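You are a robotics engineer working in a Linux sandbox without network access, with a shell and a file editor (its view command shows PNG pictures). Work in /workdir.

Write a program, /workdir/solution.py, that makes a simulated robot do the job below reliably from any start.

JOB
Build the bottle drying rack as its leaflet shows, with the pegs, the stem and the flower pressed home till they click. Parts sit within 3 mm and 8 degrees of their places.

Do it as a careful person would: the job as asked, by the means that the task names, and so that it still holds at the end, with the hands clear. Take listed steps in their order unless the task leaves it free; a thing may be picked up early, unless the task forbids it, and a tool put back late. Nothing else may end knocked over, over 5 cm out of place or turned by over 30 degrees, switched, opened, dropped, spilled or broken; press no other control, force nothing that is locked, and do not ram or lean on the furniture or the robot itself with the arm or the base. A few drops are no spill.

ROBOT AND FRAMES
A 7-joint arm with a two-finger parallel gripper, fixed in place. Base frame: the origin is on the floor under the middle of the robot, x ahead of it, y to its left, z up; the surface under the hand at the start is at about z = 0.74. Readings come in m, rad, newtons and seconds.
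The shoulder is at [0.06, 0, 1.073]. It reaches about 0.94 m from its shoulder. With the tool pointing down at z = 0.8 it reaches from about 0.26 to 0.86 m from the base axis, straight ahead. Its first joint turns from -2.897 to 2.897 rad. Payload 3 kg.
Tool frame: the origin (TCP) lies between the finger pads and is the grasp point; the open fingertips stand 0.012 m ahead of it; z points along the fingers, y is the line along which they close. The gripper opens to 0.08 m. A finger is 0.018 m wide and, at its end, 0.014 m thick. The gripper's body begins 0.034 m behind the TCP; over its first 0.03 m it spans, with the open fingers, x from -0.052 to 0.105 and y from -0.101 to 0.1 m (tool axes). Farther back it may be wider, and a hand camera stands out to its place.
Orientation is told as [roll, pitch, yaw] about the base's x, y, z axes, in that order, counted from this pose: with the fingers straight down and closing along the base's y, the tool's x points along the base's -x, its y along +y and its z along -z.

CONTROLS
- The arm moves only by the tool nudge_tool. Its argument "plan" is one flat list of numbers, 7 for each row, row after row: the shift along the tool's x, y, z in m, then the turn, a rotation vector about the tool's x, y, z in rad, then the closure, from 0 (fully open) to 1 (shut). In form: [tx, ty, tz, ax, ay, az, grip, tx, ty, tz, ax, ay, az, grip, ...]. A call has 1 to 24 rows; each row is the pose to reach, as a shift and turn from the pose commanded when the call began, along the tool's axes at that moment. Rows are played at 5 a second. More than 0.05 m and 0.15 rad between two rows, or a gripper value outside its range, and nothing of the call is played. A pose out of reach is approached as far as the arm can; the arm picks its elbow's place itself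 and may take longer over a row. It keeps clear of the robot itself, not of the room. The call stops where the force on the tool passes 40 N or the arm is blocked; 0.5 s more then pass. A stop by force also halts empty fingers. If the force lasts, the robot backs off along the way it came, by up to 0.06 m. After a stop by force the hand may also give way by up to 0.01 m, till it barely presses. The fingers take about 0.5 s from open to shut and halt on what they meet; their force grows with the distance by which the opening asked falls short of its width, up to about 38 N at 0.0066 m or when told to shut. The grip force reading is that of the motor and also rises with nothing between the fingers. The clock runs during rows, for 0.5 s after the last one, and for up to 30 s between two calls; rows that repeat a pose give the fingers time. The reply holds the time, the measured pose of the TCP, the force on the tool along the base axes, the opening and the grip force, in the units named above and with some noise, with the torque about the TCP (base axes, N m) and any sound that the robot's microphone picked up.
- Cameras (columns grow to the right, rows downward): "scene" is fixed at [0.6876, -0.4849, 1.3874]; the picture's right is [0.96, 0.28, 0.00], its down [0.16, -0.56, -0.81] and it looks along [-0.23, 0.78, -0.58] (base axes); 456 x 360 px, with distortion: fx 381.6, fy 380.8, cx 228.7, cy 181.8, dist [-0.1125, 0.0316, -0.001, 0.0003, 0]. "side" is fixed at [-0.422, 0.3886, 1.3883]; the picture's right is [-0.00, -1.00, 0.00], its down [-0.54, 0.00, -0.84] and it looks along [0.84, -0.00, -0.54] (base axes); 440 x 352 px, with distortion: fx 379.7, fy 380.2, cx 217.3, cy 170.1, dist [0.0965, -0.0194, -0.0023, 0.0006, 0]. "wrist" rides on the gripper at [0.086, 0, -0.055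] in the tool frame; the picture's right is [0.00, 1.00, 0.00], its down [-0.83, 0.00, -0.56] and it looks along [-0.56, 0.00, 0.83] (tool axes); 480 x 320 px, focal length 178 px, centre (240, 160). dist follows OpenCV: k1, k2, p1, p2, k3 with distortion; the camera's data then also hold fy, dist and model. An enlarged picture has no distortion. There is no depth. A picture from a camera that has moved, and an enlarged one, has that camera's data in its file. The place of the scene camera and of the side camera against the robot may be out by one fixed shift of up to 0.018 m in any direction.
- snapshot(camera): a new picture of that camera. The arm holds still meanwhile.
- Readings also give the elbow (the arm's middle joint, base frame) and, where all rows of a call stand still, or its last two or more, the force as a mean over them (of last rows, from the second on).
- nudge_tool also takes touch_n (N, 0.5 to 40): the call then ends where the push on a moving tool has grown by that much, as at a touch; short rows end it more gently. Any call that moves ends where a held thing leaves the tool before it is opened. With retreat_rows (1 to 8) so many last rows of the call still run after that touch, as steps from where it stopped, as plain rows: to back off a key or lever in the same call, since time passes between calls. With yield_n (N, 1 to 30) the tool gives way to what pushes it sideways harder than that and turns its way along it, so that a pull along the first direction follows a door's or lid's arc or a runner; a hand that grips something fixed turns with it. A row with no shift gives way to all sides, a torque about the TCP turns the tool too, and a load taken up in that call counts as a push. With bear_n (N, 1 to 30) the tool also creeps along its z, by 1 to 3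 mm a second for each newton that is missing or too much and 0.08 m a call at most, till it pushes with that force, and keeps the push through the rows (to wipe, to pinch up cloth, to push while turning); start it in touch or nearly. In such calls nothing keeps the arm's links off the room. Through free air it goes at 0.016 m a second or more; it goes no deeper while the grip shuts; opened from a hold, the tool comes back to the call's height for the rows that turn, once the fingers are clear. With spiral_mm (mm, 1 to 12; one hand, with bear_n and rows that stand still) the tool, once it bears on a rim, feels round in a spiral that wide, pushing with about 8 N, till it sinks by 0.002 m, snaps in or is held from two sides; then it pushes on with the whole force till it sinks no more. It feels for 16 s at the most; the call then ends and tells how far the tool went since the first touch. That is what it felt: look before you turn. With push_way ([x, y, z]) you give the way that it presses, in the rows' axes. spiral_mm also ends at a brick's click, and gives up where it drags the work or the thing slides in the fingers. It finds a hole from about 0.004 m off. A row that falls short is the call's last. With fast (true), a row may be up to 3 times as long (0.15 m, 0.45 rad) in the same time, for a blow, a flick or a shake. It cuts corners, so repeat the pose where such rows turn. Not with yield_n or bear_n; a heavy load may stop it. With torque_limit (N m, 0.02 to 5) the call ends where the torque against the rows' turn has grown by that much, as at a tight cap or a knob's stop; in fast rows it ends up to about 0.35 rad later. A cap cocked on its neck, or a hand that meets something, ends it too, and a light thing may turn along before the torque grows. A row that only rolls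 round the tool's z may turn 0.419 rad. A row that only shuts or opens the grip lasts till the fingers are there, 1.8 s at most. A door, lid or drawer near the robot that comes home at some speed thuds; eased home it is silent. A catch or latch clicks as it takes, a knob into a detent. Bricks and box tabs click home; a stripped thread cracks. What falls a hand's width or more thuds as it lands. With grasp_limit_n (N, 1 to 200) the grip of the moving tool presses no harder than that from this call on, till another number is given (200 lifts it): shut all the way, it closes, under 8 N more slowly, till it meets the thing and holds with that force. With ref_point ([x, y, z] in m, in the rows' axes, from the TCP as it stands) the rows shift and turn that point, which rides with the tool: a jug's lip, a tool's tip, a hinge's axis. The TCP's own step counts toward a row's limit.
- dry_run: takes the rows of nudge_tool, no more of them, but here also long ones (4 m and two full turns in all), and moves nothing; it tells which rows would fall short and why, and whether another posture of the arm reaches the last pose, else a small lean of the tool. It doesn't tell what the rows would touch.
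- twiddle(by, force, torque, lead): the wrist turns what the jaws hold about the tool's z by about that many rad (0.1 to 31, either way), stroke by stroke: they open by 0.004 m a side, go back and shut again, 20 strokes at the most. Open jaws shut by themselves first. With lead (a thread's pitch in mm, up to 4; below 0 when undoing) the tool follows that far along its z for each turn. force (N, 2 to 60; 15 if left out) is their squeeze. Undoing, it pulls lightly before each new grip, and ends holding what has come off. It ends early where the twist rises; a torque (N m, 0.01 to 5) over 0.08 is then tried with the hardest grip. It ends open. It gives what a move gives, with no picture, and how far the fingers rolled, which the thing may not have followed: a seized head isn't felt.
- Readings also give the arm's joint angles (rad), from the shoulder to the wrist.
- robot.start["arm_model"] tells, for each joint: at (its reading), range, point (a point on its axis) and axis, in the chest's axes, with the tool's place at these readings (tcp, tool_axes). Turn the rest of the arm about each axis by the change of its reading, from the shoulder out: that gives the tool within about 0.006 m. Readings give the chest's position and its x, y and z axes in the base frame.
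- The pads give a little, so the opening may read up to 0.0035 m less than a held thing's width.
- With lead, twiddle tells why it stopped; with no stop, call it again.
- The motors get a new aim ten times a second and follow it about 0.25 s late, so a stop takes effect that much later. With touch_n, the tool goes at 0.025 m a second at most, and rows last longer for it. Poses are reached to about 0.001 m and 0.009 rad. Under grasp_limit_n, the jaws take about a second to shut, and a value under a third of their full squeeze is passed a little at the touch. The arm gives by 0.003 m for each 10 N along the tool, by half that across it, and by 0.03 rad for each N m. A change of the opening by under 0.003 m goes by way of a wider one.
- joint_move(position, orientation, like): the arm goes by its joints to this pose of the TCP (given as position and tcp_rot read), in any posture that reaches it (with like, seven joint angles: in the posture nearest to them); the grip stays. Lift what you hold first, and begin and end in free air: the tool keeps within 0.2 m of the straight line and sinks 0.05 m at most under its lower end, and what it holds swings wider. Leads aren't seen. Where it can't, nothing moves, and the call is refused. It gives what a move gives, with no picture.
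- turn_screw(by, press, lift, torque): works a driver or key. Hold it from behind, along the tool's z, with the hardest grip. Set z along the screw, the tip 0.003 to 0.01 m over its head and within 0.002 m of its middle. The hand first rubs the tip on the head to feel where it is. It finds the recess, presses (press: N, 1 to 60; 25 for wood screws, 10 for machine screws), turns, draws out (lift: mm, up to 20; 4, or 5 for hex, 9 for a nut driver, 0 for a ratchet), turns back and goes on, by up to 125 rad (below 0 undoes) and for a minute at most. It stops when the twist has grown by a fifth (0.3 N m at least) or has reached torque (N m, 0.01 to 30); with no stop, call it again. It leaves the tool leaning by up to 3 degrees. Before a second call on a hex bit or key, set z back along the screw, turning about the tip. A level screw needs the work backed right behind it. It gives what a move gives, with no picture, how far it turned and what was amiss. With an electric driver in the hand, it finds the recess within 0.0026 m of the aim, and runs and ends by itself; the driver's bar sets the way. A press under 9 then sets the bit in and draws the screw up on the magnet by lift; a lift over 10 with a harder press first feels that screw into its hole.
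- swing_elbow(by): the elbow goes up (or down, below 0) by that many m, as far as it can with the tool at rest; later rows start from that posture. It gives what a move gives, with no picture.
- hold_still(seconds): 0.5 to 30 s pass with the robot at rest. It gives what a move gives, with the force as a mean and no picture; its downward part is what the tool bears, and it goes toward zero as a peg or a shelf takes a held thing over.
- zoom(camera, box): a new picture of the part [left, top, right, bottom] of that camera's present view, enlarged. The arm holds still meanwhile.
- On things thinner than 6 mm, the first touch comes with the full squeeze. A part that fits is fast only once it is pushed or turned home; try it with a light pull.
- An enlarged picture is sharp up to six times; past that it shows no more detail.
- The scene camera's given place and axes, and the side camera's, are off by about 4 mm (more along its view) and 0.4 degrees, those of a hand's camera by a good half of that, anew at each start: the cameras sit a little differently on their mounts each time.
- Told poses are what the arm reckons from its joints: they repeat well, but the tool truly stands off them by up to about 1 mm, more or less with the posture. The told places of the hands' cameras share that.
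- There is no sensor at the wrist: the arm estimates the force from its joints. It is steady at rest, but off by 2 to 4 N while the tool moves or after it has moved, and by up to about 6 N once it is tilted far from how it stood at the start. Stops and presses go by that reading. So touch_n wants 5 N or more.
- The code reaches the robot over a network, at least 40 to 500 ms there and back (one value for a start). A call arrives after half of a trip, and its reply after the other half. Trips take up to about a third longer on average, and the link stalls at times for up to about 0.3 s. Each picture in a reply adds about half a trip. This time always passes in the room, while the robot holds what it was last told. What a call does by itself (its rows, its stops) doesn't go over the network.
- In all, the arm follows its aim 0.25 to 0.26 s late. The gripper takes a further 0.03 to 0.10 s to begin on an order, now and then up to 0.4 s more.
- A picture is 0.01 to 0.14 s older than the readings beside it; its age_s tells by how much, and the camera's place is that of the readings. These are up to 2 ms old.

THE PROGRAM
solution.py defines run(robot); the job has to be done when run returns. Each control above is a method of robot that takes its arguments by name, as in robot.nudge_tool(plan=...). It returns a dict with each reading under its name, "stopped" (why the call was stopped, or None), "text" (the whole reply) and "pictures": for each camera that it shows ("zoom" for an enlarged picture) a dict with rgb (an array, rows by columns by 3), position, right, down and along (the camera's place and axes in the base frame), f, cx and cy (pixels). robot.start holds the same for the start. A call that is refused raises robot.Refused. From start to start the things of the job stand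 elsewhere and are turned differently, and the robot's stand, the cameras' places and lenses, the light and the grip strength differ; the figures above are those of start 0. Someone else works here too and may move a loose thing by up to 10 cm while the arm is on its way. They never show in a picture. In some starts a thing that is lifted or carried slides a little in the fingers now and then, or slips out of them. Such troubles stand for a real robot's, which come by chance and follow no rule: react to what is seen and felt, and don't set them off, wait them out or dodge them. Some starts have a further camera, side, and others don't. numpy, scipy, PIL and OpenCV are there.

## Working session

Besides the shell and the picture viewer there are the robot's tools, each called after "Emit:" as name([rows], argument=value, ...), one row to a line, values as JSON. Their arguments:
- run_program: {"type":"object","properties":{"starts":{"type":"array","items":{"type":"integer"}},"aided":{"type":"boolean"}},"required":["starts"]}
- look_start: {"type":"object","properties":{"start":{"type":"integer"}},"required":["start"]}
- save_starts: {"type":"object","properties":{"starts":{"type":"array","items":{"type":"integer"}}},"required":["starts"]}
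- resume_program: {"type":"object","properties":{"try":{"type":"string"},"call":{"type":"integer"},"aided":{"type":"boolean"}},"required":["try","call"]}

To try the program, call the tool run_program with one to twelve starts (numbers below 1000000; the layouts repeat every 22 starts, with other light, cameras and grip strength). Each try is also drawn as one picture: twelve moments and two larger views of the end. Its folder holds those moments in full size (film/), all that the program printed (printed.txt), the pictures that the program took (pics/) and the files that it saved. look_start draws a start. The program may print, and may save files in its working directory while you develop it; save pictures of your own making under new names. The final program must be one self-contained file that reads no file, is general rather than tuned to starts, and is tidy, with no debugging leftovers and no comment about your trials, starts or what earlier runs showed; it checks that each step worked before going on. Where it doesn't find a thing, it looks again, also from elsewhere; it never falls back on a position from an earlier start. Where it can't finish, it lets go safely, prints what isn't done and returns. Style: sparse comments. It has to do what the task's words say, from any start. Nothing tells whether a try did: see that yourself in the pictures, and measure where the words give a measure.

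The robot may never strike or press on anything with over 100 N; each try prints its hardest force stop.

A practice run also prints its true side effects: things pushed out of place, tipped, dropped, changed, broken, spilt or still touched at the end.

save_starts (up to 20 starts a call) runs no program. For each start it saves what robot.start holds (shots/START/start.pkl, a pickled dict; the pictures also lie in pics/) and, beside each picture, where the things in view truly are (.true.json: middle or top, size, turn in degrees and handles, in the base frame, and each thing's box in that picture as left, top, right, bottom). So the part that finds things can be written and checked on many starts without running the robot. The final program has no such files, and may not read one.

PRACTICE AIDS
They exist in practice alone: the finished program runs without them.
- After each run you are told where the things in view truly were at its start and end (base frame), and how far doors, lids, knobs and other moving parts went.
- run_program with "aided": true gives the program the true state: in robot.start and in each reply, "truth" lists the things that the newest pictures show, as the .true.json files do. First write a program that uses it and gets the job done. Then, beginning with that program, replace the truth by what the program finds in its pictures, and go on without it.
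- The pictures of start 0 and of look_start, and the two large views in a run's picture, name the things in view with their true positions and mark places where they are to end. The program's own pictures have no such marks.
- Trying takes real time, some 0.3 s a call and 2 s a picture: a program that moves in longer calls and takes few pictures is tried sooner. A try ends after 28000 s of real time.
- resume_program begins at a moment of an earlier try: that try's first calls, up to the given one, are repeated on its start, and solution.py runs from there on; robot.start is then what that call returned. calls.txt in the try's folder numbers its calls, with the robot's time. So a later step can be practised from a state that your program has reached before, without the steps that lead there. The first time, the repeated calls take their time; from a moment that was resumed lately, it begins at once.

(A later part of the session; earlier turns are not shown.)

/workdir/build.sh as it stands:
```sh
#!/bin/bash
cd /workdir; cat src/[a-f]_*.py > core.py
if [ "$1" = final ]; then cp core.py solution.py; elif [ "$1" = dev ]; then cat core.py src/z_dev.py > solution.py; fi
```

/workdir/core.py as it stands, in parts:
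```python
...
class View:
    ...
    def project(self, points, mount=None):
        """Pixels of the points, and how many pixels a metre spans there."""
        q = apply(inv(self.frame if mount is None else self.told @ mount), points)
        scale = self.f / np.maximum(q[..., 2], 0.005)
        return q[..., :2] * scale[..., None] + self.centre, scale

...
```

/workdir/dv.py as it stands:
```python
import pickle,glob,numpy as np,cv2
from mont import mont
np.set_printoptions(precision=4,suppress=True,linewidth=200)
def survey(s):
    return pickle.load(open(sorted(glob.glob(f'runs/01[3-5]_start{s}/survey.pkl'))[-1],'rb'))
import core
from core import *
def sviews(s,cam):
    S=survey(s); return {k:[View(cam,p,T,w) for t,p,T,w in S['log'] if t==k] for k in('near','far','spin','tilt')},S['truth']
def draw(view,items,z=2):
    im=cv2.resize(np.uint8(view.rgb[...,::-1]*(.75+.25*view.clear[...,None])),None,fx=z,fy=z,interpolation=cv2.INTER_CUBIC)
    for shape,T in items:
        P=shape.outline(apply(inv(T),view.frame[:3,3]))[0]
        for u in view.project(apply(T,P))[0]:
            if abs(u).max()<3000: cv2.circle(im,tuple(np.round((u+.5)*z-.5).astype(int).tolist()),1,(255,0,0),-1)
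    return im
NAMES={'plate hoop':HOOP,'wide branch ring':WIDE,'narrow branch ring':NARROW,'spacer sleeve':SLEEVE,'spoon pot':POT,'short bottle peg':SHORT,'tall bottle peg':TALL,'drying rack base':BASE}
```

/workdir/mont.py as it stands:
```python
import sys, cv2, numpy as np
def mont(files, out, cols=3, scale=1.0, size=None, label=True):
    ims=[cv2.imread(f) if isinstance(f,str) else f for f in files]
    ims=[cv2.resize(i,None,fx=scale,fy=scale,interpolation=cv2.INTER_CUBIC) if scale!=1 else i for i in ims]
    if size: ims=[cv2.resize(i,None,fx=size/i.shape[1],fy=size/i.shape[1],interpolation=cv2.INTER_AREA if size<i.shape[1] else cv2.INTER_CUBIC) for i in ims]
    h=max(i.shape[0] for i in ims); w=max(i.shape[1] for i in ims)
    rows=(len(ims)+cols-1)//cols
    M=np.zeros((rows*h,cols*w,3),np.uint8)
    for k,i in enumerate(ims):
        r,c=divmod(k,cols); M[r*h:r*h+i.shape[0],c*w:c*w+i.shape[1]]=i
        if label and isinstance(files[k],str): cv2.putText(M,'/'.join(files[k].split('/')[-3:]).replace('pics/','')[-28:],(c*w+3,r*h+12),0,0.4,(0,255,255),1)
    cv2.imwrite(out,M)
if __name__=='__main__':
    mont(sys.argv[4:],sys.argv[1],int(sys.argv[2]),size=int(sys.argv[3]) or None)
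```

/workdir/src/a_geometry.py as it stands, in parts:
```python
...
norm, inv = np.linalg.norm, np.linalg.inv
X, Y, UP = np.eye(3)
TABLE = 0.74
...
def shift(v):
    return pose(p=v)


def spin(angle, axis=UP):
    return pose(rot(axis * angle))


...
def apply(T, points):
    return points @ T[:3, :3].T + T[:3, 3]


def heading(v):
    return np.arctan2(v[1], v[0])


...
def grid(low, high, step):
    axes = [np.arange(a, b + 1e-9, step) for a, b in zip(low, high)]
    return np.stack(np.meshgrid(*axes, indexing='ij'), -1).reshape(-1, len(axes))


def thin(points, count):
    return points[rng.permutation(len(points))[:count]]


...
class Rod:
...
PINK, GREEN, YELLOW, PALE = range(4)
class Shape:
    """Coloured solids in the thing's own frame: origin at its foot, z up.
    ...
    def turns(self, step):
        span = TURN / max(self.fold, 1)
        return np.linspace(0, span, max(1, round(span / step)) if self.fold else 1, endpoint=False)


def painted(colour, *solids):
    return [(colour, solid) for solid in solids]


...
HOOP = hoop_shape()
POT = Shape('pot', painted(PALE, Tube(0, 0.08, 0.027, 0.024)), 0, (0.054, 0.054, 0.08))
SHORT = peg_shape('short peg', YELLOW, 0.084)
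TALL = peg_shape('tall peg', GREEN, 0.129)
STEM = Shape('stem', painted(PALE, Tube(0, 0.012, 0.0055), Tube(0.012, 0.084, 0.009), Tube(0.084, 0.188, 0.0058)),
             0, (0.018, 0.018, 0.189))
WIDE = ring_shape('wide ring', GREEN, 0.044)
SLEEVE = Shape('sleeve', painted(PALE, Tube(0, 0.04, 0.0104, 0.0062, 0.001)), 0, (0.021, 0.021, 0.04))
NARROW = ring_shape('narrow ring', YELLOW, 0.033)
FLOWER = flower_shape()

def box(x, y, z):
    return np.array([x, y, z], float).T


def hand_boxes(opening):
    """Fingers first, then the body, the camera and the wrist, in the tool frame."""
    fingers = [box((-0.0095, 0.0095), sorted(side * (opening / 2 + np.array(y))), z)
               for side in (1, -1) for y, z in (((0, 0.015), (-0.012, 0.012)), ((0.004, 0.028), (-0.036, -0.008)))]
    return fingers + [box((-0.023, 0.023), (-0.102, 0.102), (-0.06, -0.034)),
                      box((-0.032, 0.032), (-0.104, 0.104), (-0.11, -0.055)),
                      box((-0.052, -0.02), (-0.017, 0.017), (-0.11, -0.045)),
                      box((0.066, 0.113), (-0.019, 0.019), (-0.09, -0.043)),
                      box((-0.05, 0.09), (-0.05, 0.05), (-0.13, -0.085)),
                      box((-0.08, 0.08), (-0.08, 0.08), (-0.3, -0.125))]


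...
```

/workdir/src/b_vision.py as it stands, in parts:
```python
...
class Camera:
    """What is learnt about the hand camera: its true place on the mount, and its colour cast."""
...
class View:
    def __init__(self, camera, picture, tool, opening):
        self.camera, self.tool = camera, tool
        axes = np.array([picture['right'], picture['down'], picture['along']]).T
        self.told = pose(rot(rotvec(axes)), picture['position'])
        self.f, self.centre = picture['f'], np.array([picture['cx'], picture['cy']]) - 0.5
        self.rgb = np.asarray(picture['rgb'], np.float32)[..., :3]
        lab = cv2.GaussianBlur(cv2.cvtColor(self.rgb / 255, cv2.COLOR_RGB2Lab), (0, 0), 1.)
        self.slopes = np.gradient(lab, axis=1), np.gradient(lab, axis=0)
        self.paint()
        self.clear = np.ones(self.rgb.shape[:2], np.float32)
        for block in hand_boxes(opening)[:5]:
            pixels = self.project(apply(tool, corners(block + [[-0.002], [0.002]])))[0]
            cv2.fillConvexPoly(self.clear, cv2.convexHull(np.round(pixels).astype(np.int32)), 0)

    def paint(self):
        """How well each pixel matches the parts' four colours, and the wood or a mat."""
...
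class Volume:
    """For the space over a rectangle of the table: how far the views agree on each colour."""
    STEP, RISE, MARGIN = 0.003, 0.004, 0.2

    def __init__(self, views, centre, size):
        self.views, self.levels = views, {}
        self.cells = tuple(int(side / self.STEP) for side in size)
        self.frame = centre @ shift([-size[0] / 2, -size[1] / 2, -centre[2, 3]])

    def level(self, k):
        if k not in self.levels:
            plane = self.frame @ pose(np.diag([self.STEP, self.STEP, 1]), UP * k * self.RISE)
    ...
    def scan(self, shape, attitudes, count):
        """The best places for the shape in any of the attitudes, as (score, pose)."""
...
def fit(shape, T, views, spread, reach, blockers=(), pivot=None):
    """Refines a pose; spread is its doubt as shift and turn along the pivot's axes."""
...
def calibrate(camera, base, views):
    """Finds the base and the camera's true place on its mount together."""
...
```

```bash
cd /workdir && python3 - <<'E'
p='src/a_geometry.py'; s=open(p).read()
s=s.replace('''def box(x, y, z):''','''def leaflet_shape():
    def sheet(low, high, step):
        across, up = grid(low, high, step).T
        return np.c_[up * np.sin(0.52), across, 0.006 + up * np.cos(0.52)]

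    edge = sheet((-0.21, 0), (0.21, 0.297), 0.003)[[0, 99, -1, -100, 0]]
    shape = Shape('leaflet', painted(PALE, *[Rod(a, b, 0.0005) for a, b in zip(edge, edge[1:])]), 1, (0.3, 0.42, 0.27))
    rim = np.r_[grid((-0.03, -0.21, 0.006), (-0.015, 0.21, 0.006), 0.015),
                sheet((-0.235, 0), (-0.235, 0.1), 0.005), sheet((0.235, 0), (0.235, 0.1), 0.005)]
    face = thin(sheet((-0.2, 0.01), (0.2, 0.16), 0.025), 100)
    shape.inside, shape.around = (np.c_[points, np.full(len(points), PALE)] for points in (face, rim))
    shape.skin = sheet((-0.21, 0), (0.21, 0.3), 0.012)
    return shape


LEAFLET = leaflet_shape()


def box(x, y, z):''')
s=s.replace('''for y, z in (((0, 0.015), (-0.012, 0.012)), ((0.004, 0.028), (-0.036, -0.008)))]''','''for y, z in FINGER]''')
s=s.replace('''def hand_boxes(opening):''','''FINGER = ((0, 0.015), (-0.012, 0.012)), ((0.002, 0.021), (-0.022, -0.01)), ((0.004, 0.028), (-0.036, -0.02))


def hand_boxes(opening):''')
open(p,'w').write(s)
p='src/b_vision.py'; s=open(p).read()
s=s.replace("hand_boxes(opening)[:5]","hand_boxes(opening)[:7]").replace("0.003, 0.004, 0.2\n","0.003, 0.004, 0.26\n")
open(p,'w').write(s)
E
./build.sh
cat > t_scan.py <<'E'
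from dv import *
import time,sys
ims=[]
for s in map(int,sys.argv[1:]):
    cam=Camera(); V,truth=sviews(s,cam)
    b=[t for t in truth if 'base' in t['name']][0]; B0=shift(np.r_[b['centre'][:2],.74])@spin(np.radians(b['yaw']))
    B,q=calibrate(cam,B0,V['spin']+V['tilt']+V['far']); vs=V['near']+V['far']
    for v in vs: v.paint()
    az=heading(B[:,3]); t0=time.time()
    vol=Volume(vs,spin(az)@shift([.56,0,0]),(.85,1.5))
    out=[]; items=[]
    c=vol.scan(LEAFLET,[shift(UP*TABLE)@spin(a) for a in np.arange(-.9,.9,.06)],3)
    L,q=fit(LEAFLET,c[0][1],vs,np.array([.02,.02,.001,.002,.02,.06]),.02); items.append((LEAFLET,L))
    print(s,'leaflet',[round(float(x[0]),2) for x in c],(L-c[0][1])[:2,3],'q %.2f'%q,'t %.1f'%(time.time()-t0))
    for sh,n in((HOOP,5),(POT,1),(SHORT,3),(TALL,3),(STEM,1),(WIDE,1),(SLEEVE,1),(NARROW,1),(FLOWER,1)):
        c=vol.scan(sh,[shift(UP*(TABLE+.003))@spin(a) for a in sh.turns(.2)],n+3)
        tr=np.array([t['centre'][:2] for t in truth if NAMES[t['name']] is sh]).reshape(-1,2)
        txt=''
        for i,(sc,T) in enumerate(c):
            T2,q=fit(sh,T,vs,np.array([.004,.004,.002,.04,.04,.2]),.005)
            e=norm(tr-apply(T2,sh.middle)[:2],axis=1).min()*1e3 if len(tr) else -1
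            txt+=('| ' if i==n else '')+'%.2f/%.2f(%s) '%(sc,q,'%.0f'%e if e<20 else 'x')
            if i<n: items.append((sh,T2))
        print('   ',sh.name,txt)
    print('t %.1f'%(time.time()-t0))
    ims+=[draw(v,items) for v in (V['near'][1],V['near'][3])]
mont(ims[:6],'v/a.png',2)
E
python3 t_scan.py 0 7 11
```

```text
0 leaflet [0.95, 0.87, 0.85] [-0.0077  0.0028] q 0.57 t 1.2
    hoop 0.79/0.70(2) 0.76/0.67(1) 0.74/0.69(1) 0.73/0.68(1) 0.72/0.71(1) | 0.50/0.19(x) 0.42/0.26(x) 0.41/0.36(x) 
    pot 0.57/0.14(x) | 0.55/0.60(1) 0.48/0.10(x) 0.47/0.19(x) 
    short peg 0.75/0.78(1) 0.68/0.76(1) 0.64/0.73(1) | 0.28/0.37(x) 0.28/0.32(x) 0.27/0.37(x) 
    tall peg 0.87/0.78(1) 0.86/0.77(0) 0.86/0.78(0) | 0.24/0.30(x) 0.23/0.40(x) 0.23/0.40(x) 
    stem 0.80/0.65(-1) | 0.53/0.28(-1) 0.51/0.17(-1) 0.50/0.23(-1) 
    wide ring 0.81/0.49(2) | 0.59/0.23(x) 0.53/0.17(x) 0.53/0.22(x) 
    sleeve 0.72/0.75(1) | 0.64/0.17(x) 0.58/0.11(x) 0.57/0.12(x) 
    narrow ring 0.81/0.60(3) | 0.22/0.09(x) 0.21/0.11(x) 0.21/0.12(x) 
    flower 0.53/0.68(-1) | 0.43/0.26(-1) 0.32/0.10(-1) 0.27/0.09(-1) 
t 12.1
7 leaflet [0.89, 0.69, 0.69] [-0.0075 -0.0015] q 0.57 t 1.0
    hoop 0.66/0.67(1) 0.66/0.66(2) 0.64/0.70(2) 0.64/0.68(2) 0.59/0.69(2) | 0.41/0.34(x) 0.40/0.35(x) 0.38/0.28(x) 
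    pot 0.59/0.74(1) | 0.50/0.14(x) 0.41/0.14(x) 0.39/0.15(x) 
    short peg 0.77/0.79(2) 0.75/0.75(1) 0.69/0.74(1) | 0.40/0.32(x) 0.36/0.43(x) 0.31/0.40(x) 
    tall peg 0.90/0.78(2) 0.88/0.80(1) 0.85/0.80(1) | 0.28/0.41(x) 0.28/0.41(x) 0.27/0.42(x) 
    stem 0.80/0.63(-1) | 0.55/0.12(-1) 0.52/0.15(-1) 0.50/0.31(-1) 
    wide ring 0.84/0.57(2) | 0.65/0.21(x) 0.62/0.14(x) 0.49/0.20(x) 
    sleeve 0.76/0.67(3) | 0.64/0.11(x) 0.56/0.42(x) 0.55/0.33(x) 
    narrow ring 0.76/0.46(2) | 0.30/0.15(x) 0.27/0.13(x) 0.26/0.13(x) 
    flower 0.59/0.63(-1) | 0.56/0.26(-1) 0.32/0.15(-1) 0.31/0.14(-1) 
t 11.5
11 leaflet [0.96, 0.96, 0.66] [-0.0057  0.005 ] q 0.51 t 0.9
    hoop 0.80/0.69(1) 0.80/0.59(2) 0.73/0.61(2) 0.72/0.66(2) 0.71/0.64(2) | 0.48/0.26(x) 0.43/0.34(x) 0.43/0.32(x) 
    pot 0.68/0.59(3) | 0.50/0.12(x) 0.42/0.33(x) 0.40/0.10(x) 
    short peg 0.70/0.74(1) 0.61/0.65(2) 0.57/0.65(1) | 0.43/0.23(x) 0.33/0.38(x) 0.28/0.39(x) 
    tall peg 0.87/0.74(1) 0.84/0.75(1) 0.83/0.72(1) | 0.28/0.39(x) 0.26/0.29(x) 0.25/0.38(x) 
    stem 0.78/0.60(-1) | 0.55/0.17(-1) 0.54/0.09(-1) 0.53/0.34(-1) 
    wide ring 0.79/0.50(2) | 0.65/0.17(x) 0.59/0.11(x) 0.51/0.16(x) 
    sleeve 0.75/0.65(3) | 0.64/0.11(x) 0.56/0.20(x) 0.55/0.22(x) 
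    narrow ring 0.88/0.58(2) | 0.24/0.13(x) 0.23/0.10(x) 0.21/0.12(x) 
    flower 0.60/0.57(-1) | 0.59/0.20(-1) 0.58/0.17(-1) 0.37/0.09(-1) 
t 10.0
```

View /workdir/v/a.png

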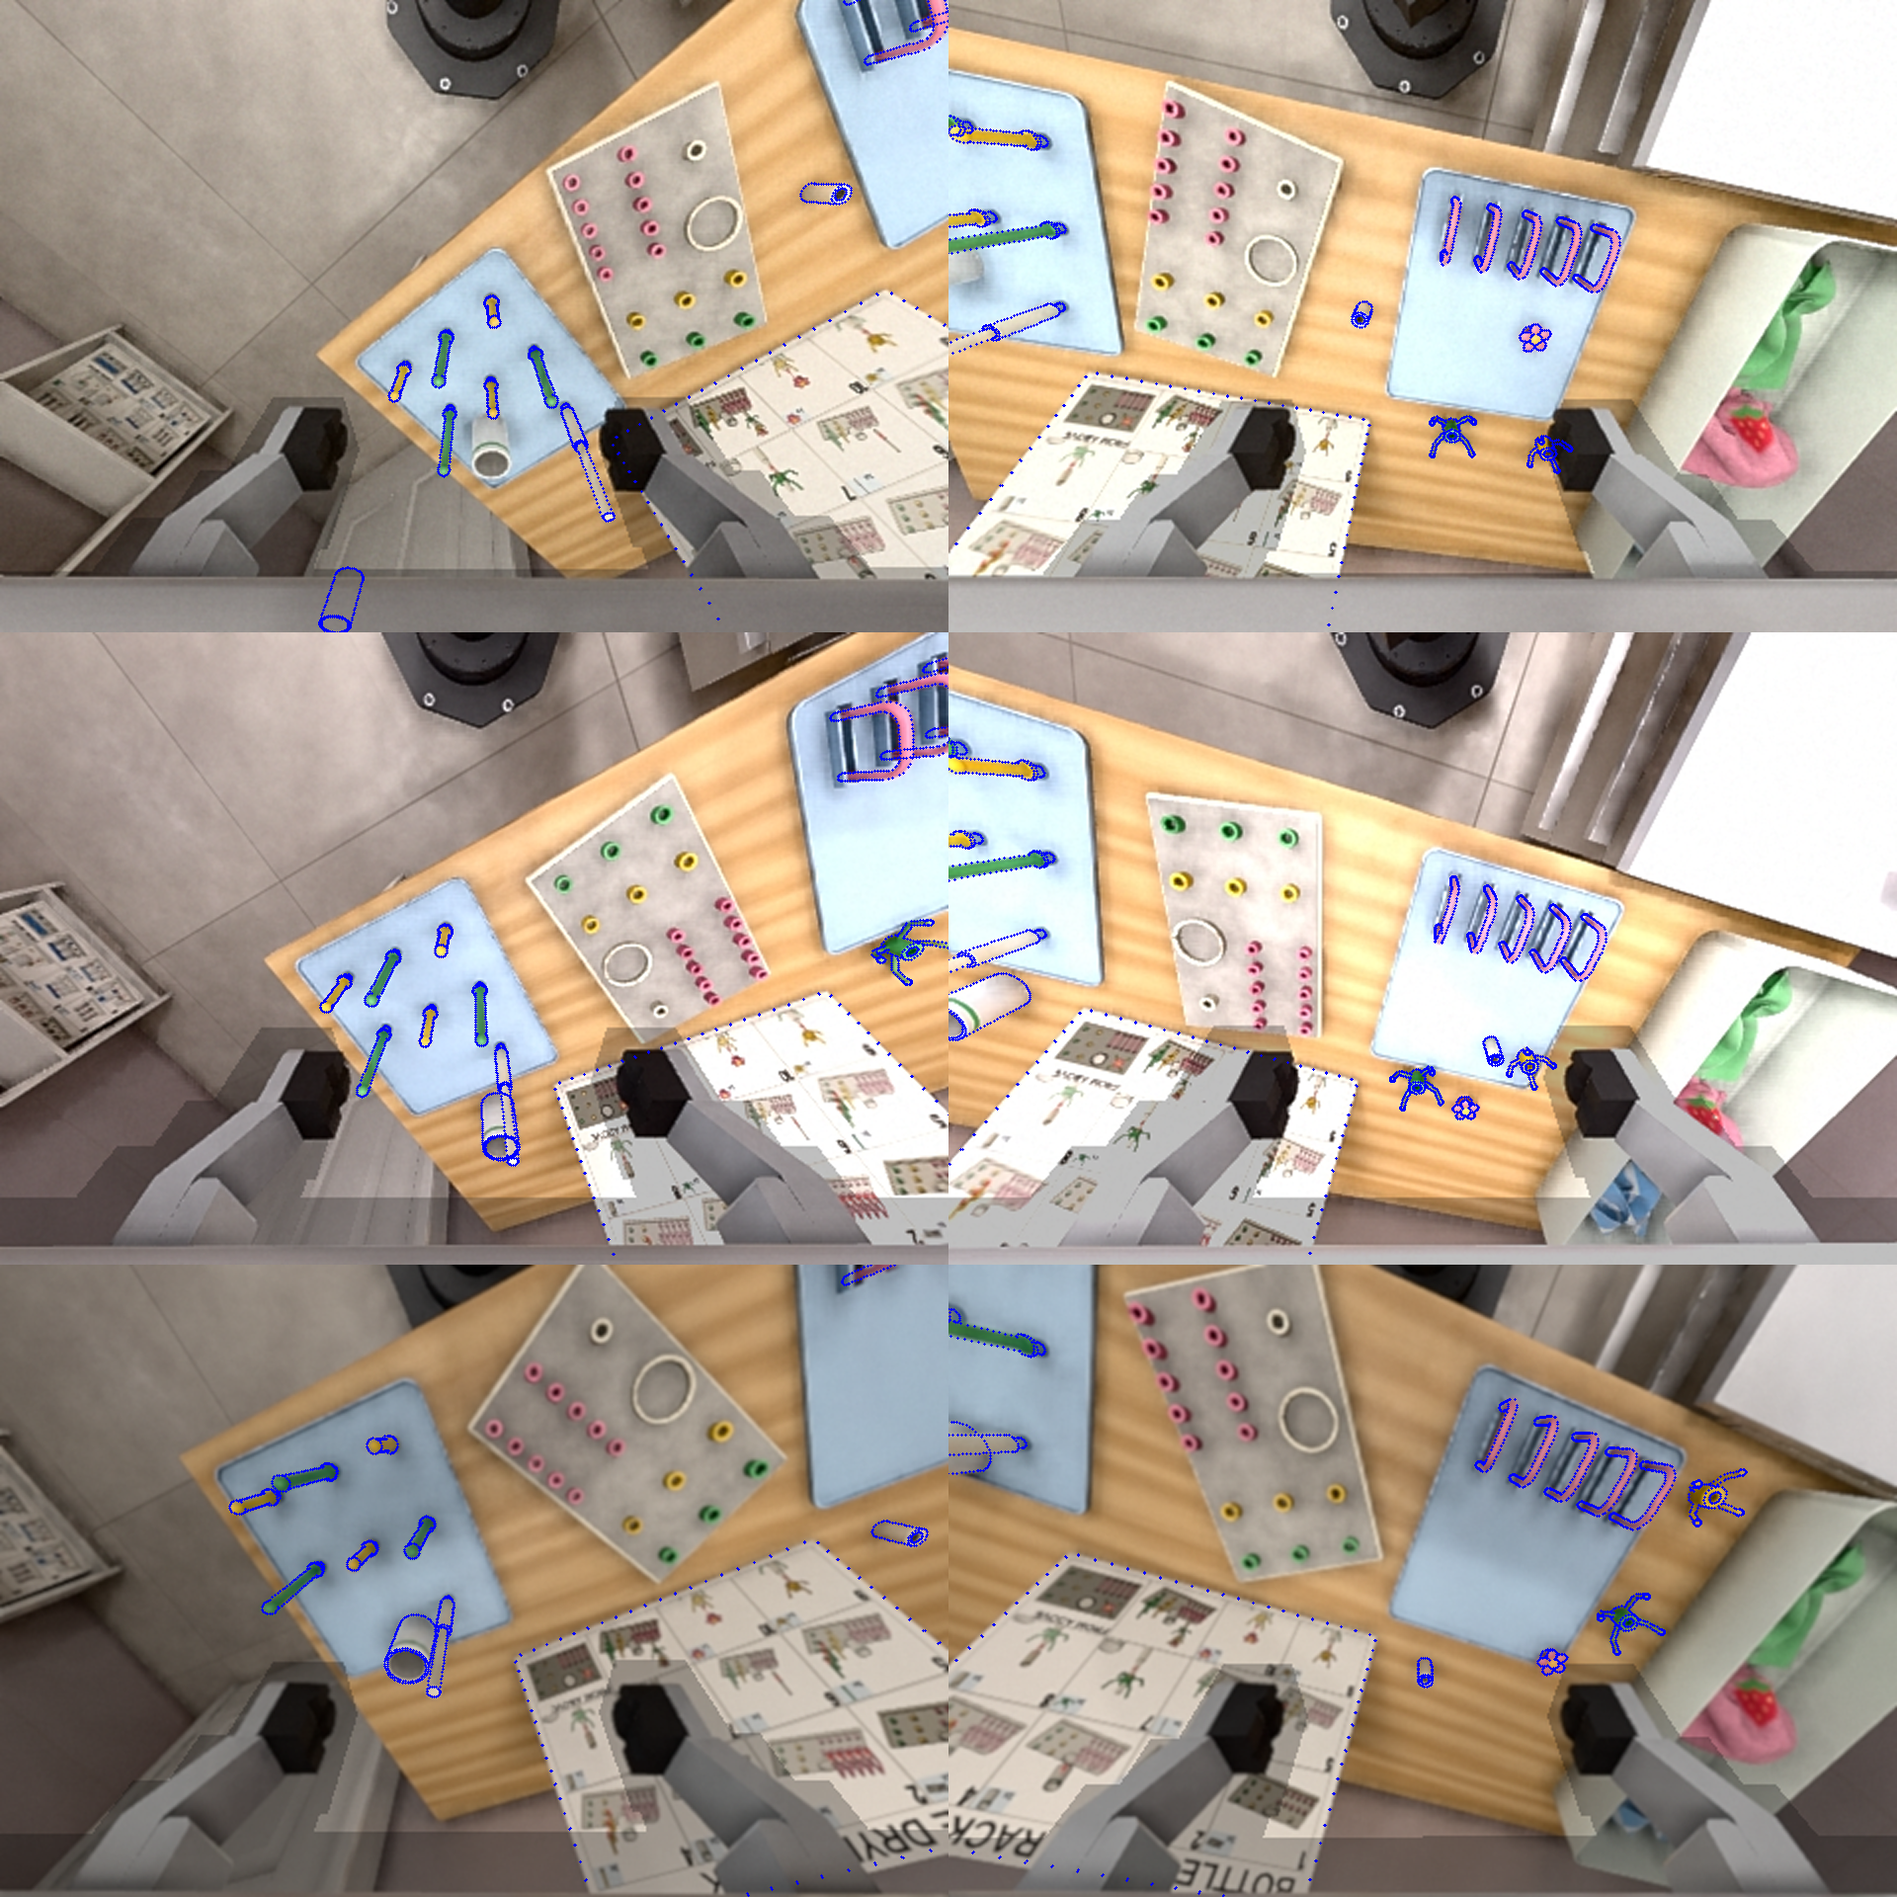

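```bash
cd /workdir && cat > t_o.py <<'E'
from dv import *
import sys
ims=[]
for s in (10,2):
    cam=Camera(); V,truth=sviews(s,cam)
    ims+=[draw(v,[]) for v in (V['near'][3],V['near'][4],V['far'][0])]
mont([ims[i] for i in(0,3,1,4,2,5)],'v/a.png',2)
E
python3 t_o.py
```

```text
(no output)
```

View /workdir/v/a.png

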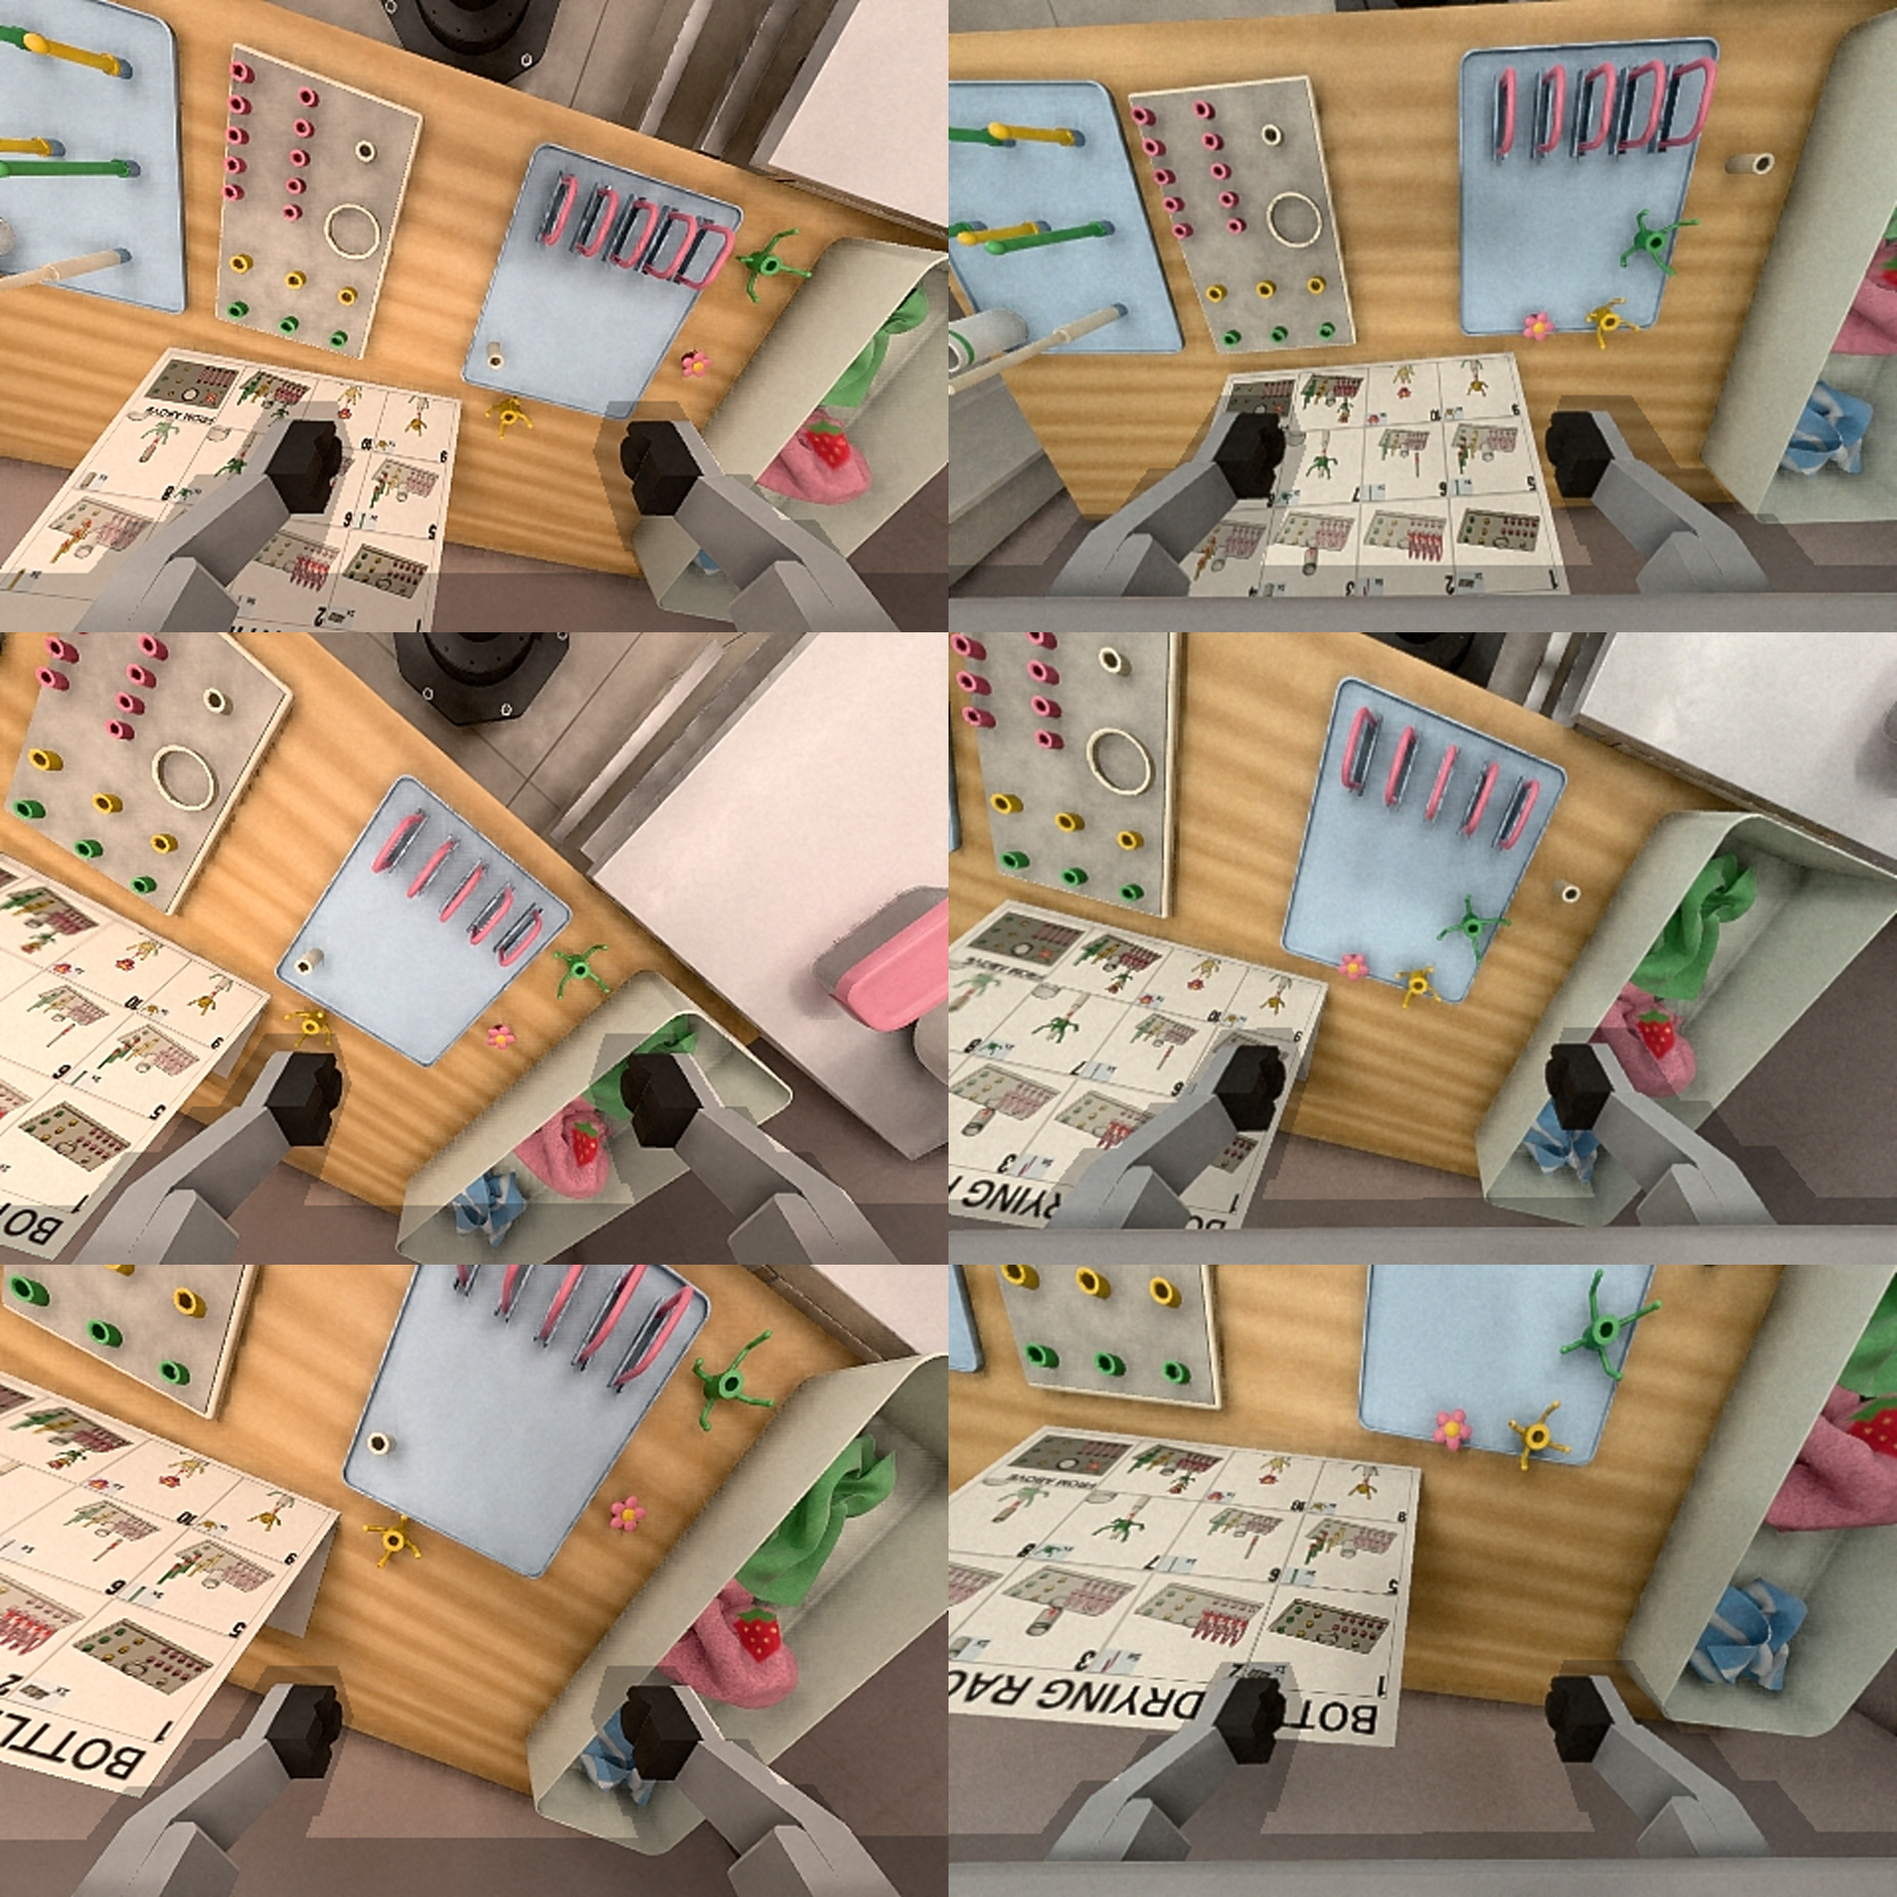

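```bash
cd /workdir && cat > t_o.py <<'E'
from dv import *
from scipy.optimize import least_squares
cam=Camera(); V,truth=sviews(10,cam)
b=[t for t in truth if 'base' in t['name']][0]; B0=shift(np.r_[b['centre'][:2],.74])@spin(np.radians(b['yaw']))
calibrate(cam,B0,V['spin']+V['tilt']+V['far'])
vs=(V['near'][3],V['near'][4],V['far'][0])
C={'side corner':{0:(777,168),1:(600,886-640)},'rim near corner':{0:(945,262),1:(695,1027-640)},'rim far':{1:(404,1275-640),2:(545,1835-1280)},'tub foot':{0:(845,243),1:(652,982-640),2:(822,1392-1280)}}
for k,o in C.items():
    r=least_squares(lambda p:np.concatenate([vs[i].project(p)[0]-(np.array(u)/2-.25) for i,u in o.items()]),[.5,.6,.8]); print(k,r.x,abs(r.fun).max())
def back(v,u,z):
    F=v.frame; d=F[:3,:3]@np.r_[(np.array(u)/2-.25-v.centre)/v.f,1]; return F[:3,3]+d*(z-F[2,3])/d[2]
for z in (.8,.83,.85,.87,.9): print(z,back(vs[0],(865,345),z),back(vs[1],(590,1110-640),z),back(vs[2],(690,1660-1280),z))
print('foot',back(vs[2],(700,1540-1280),.74),'table front',back(vs[0],(500,78),.74), 'back',back(vs[2],(400,1750-1280),.74))
E
python3 t_o.py
```

```text
side corner [0.3179 0.4221 0.777 ] 1.2521168211358997
rim near corner [0.3619 0.6027 0.8313] 1.2646641994194567
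rim far [0.9291 0.5784 0.8672] 1.4885071840551518
tub foot [0.3618 0.5808 0.7463] 1.265799377561848
0.8 [0.4671 0.6276 0.8   ] [0.549  0.6314 0.8   ] [0.6614 0.6259 0.8   ]
0.83 [0.4628 0.5881 0.83  ] [0.5324 0.6029 0.83  ] [0.6544 0.599  0.83  ]
0.85 [0.46   0.5617 0.85  ] [0.5213 0.584  0.85  ] [0.6497 0.581  0.85  ]
0.87 [0.4572 0.5354 0.87  ] [0.5102 0.565  0.87  ] [0.645  0.5631 0.87  ]
0.9 [0.4529 0.4959 0.9   ] [0.4936 0.5365 0.9   ] [0.638  0.5361 0.9   ]
foot [0.5379 0.5786 0.74  ] table front [0.318  0.1169 0.74  ] back [1.0143 0.3864 0.74  ]
```

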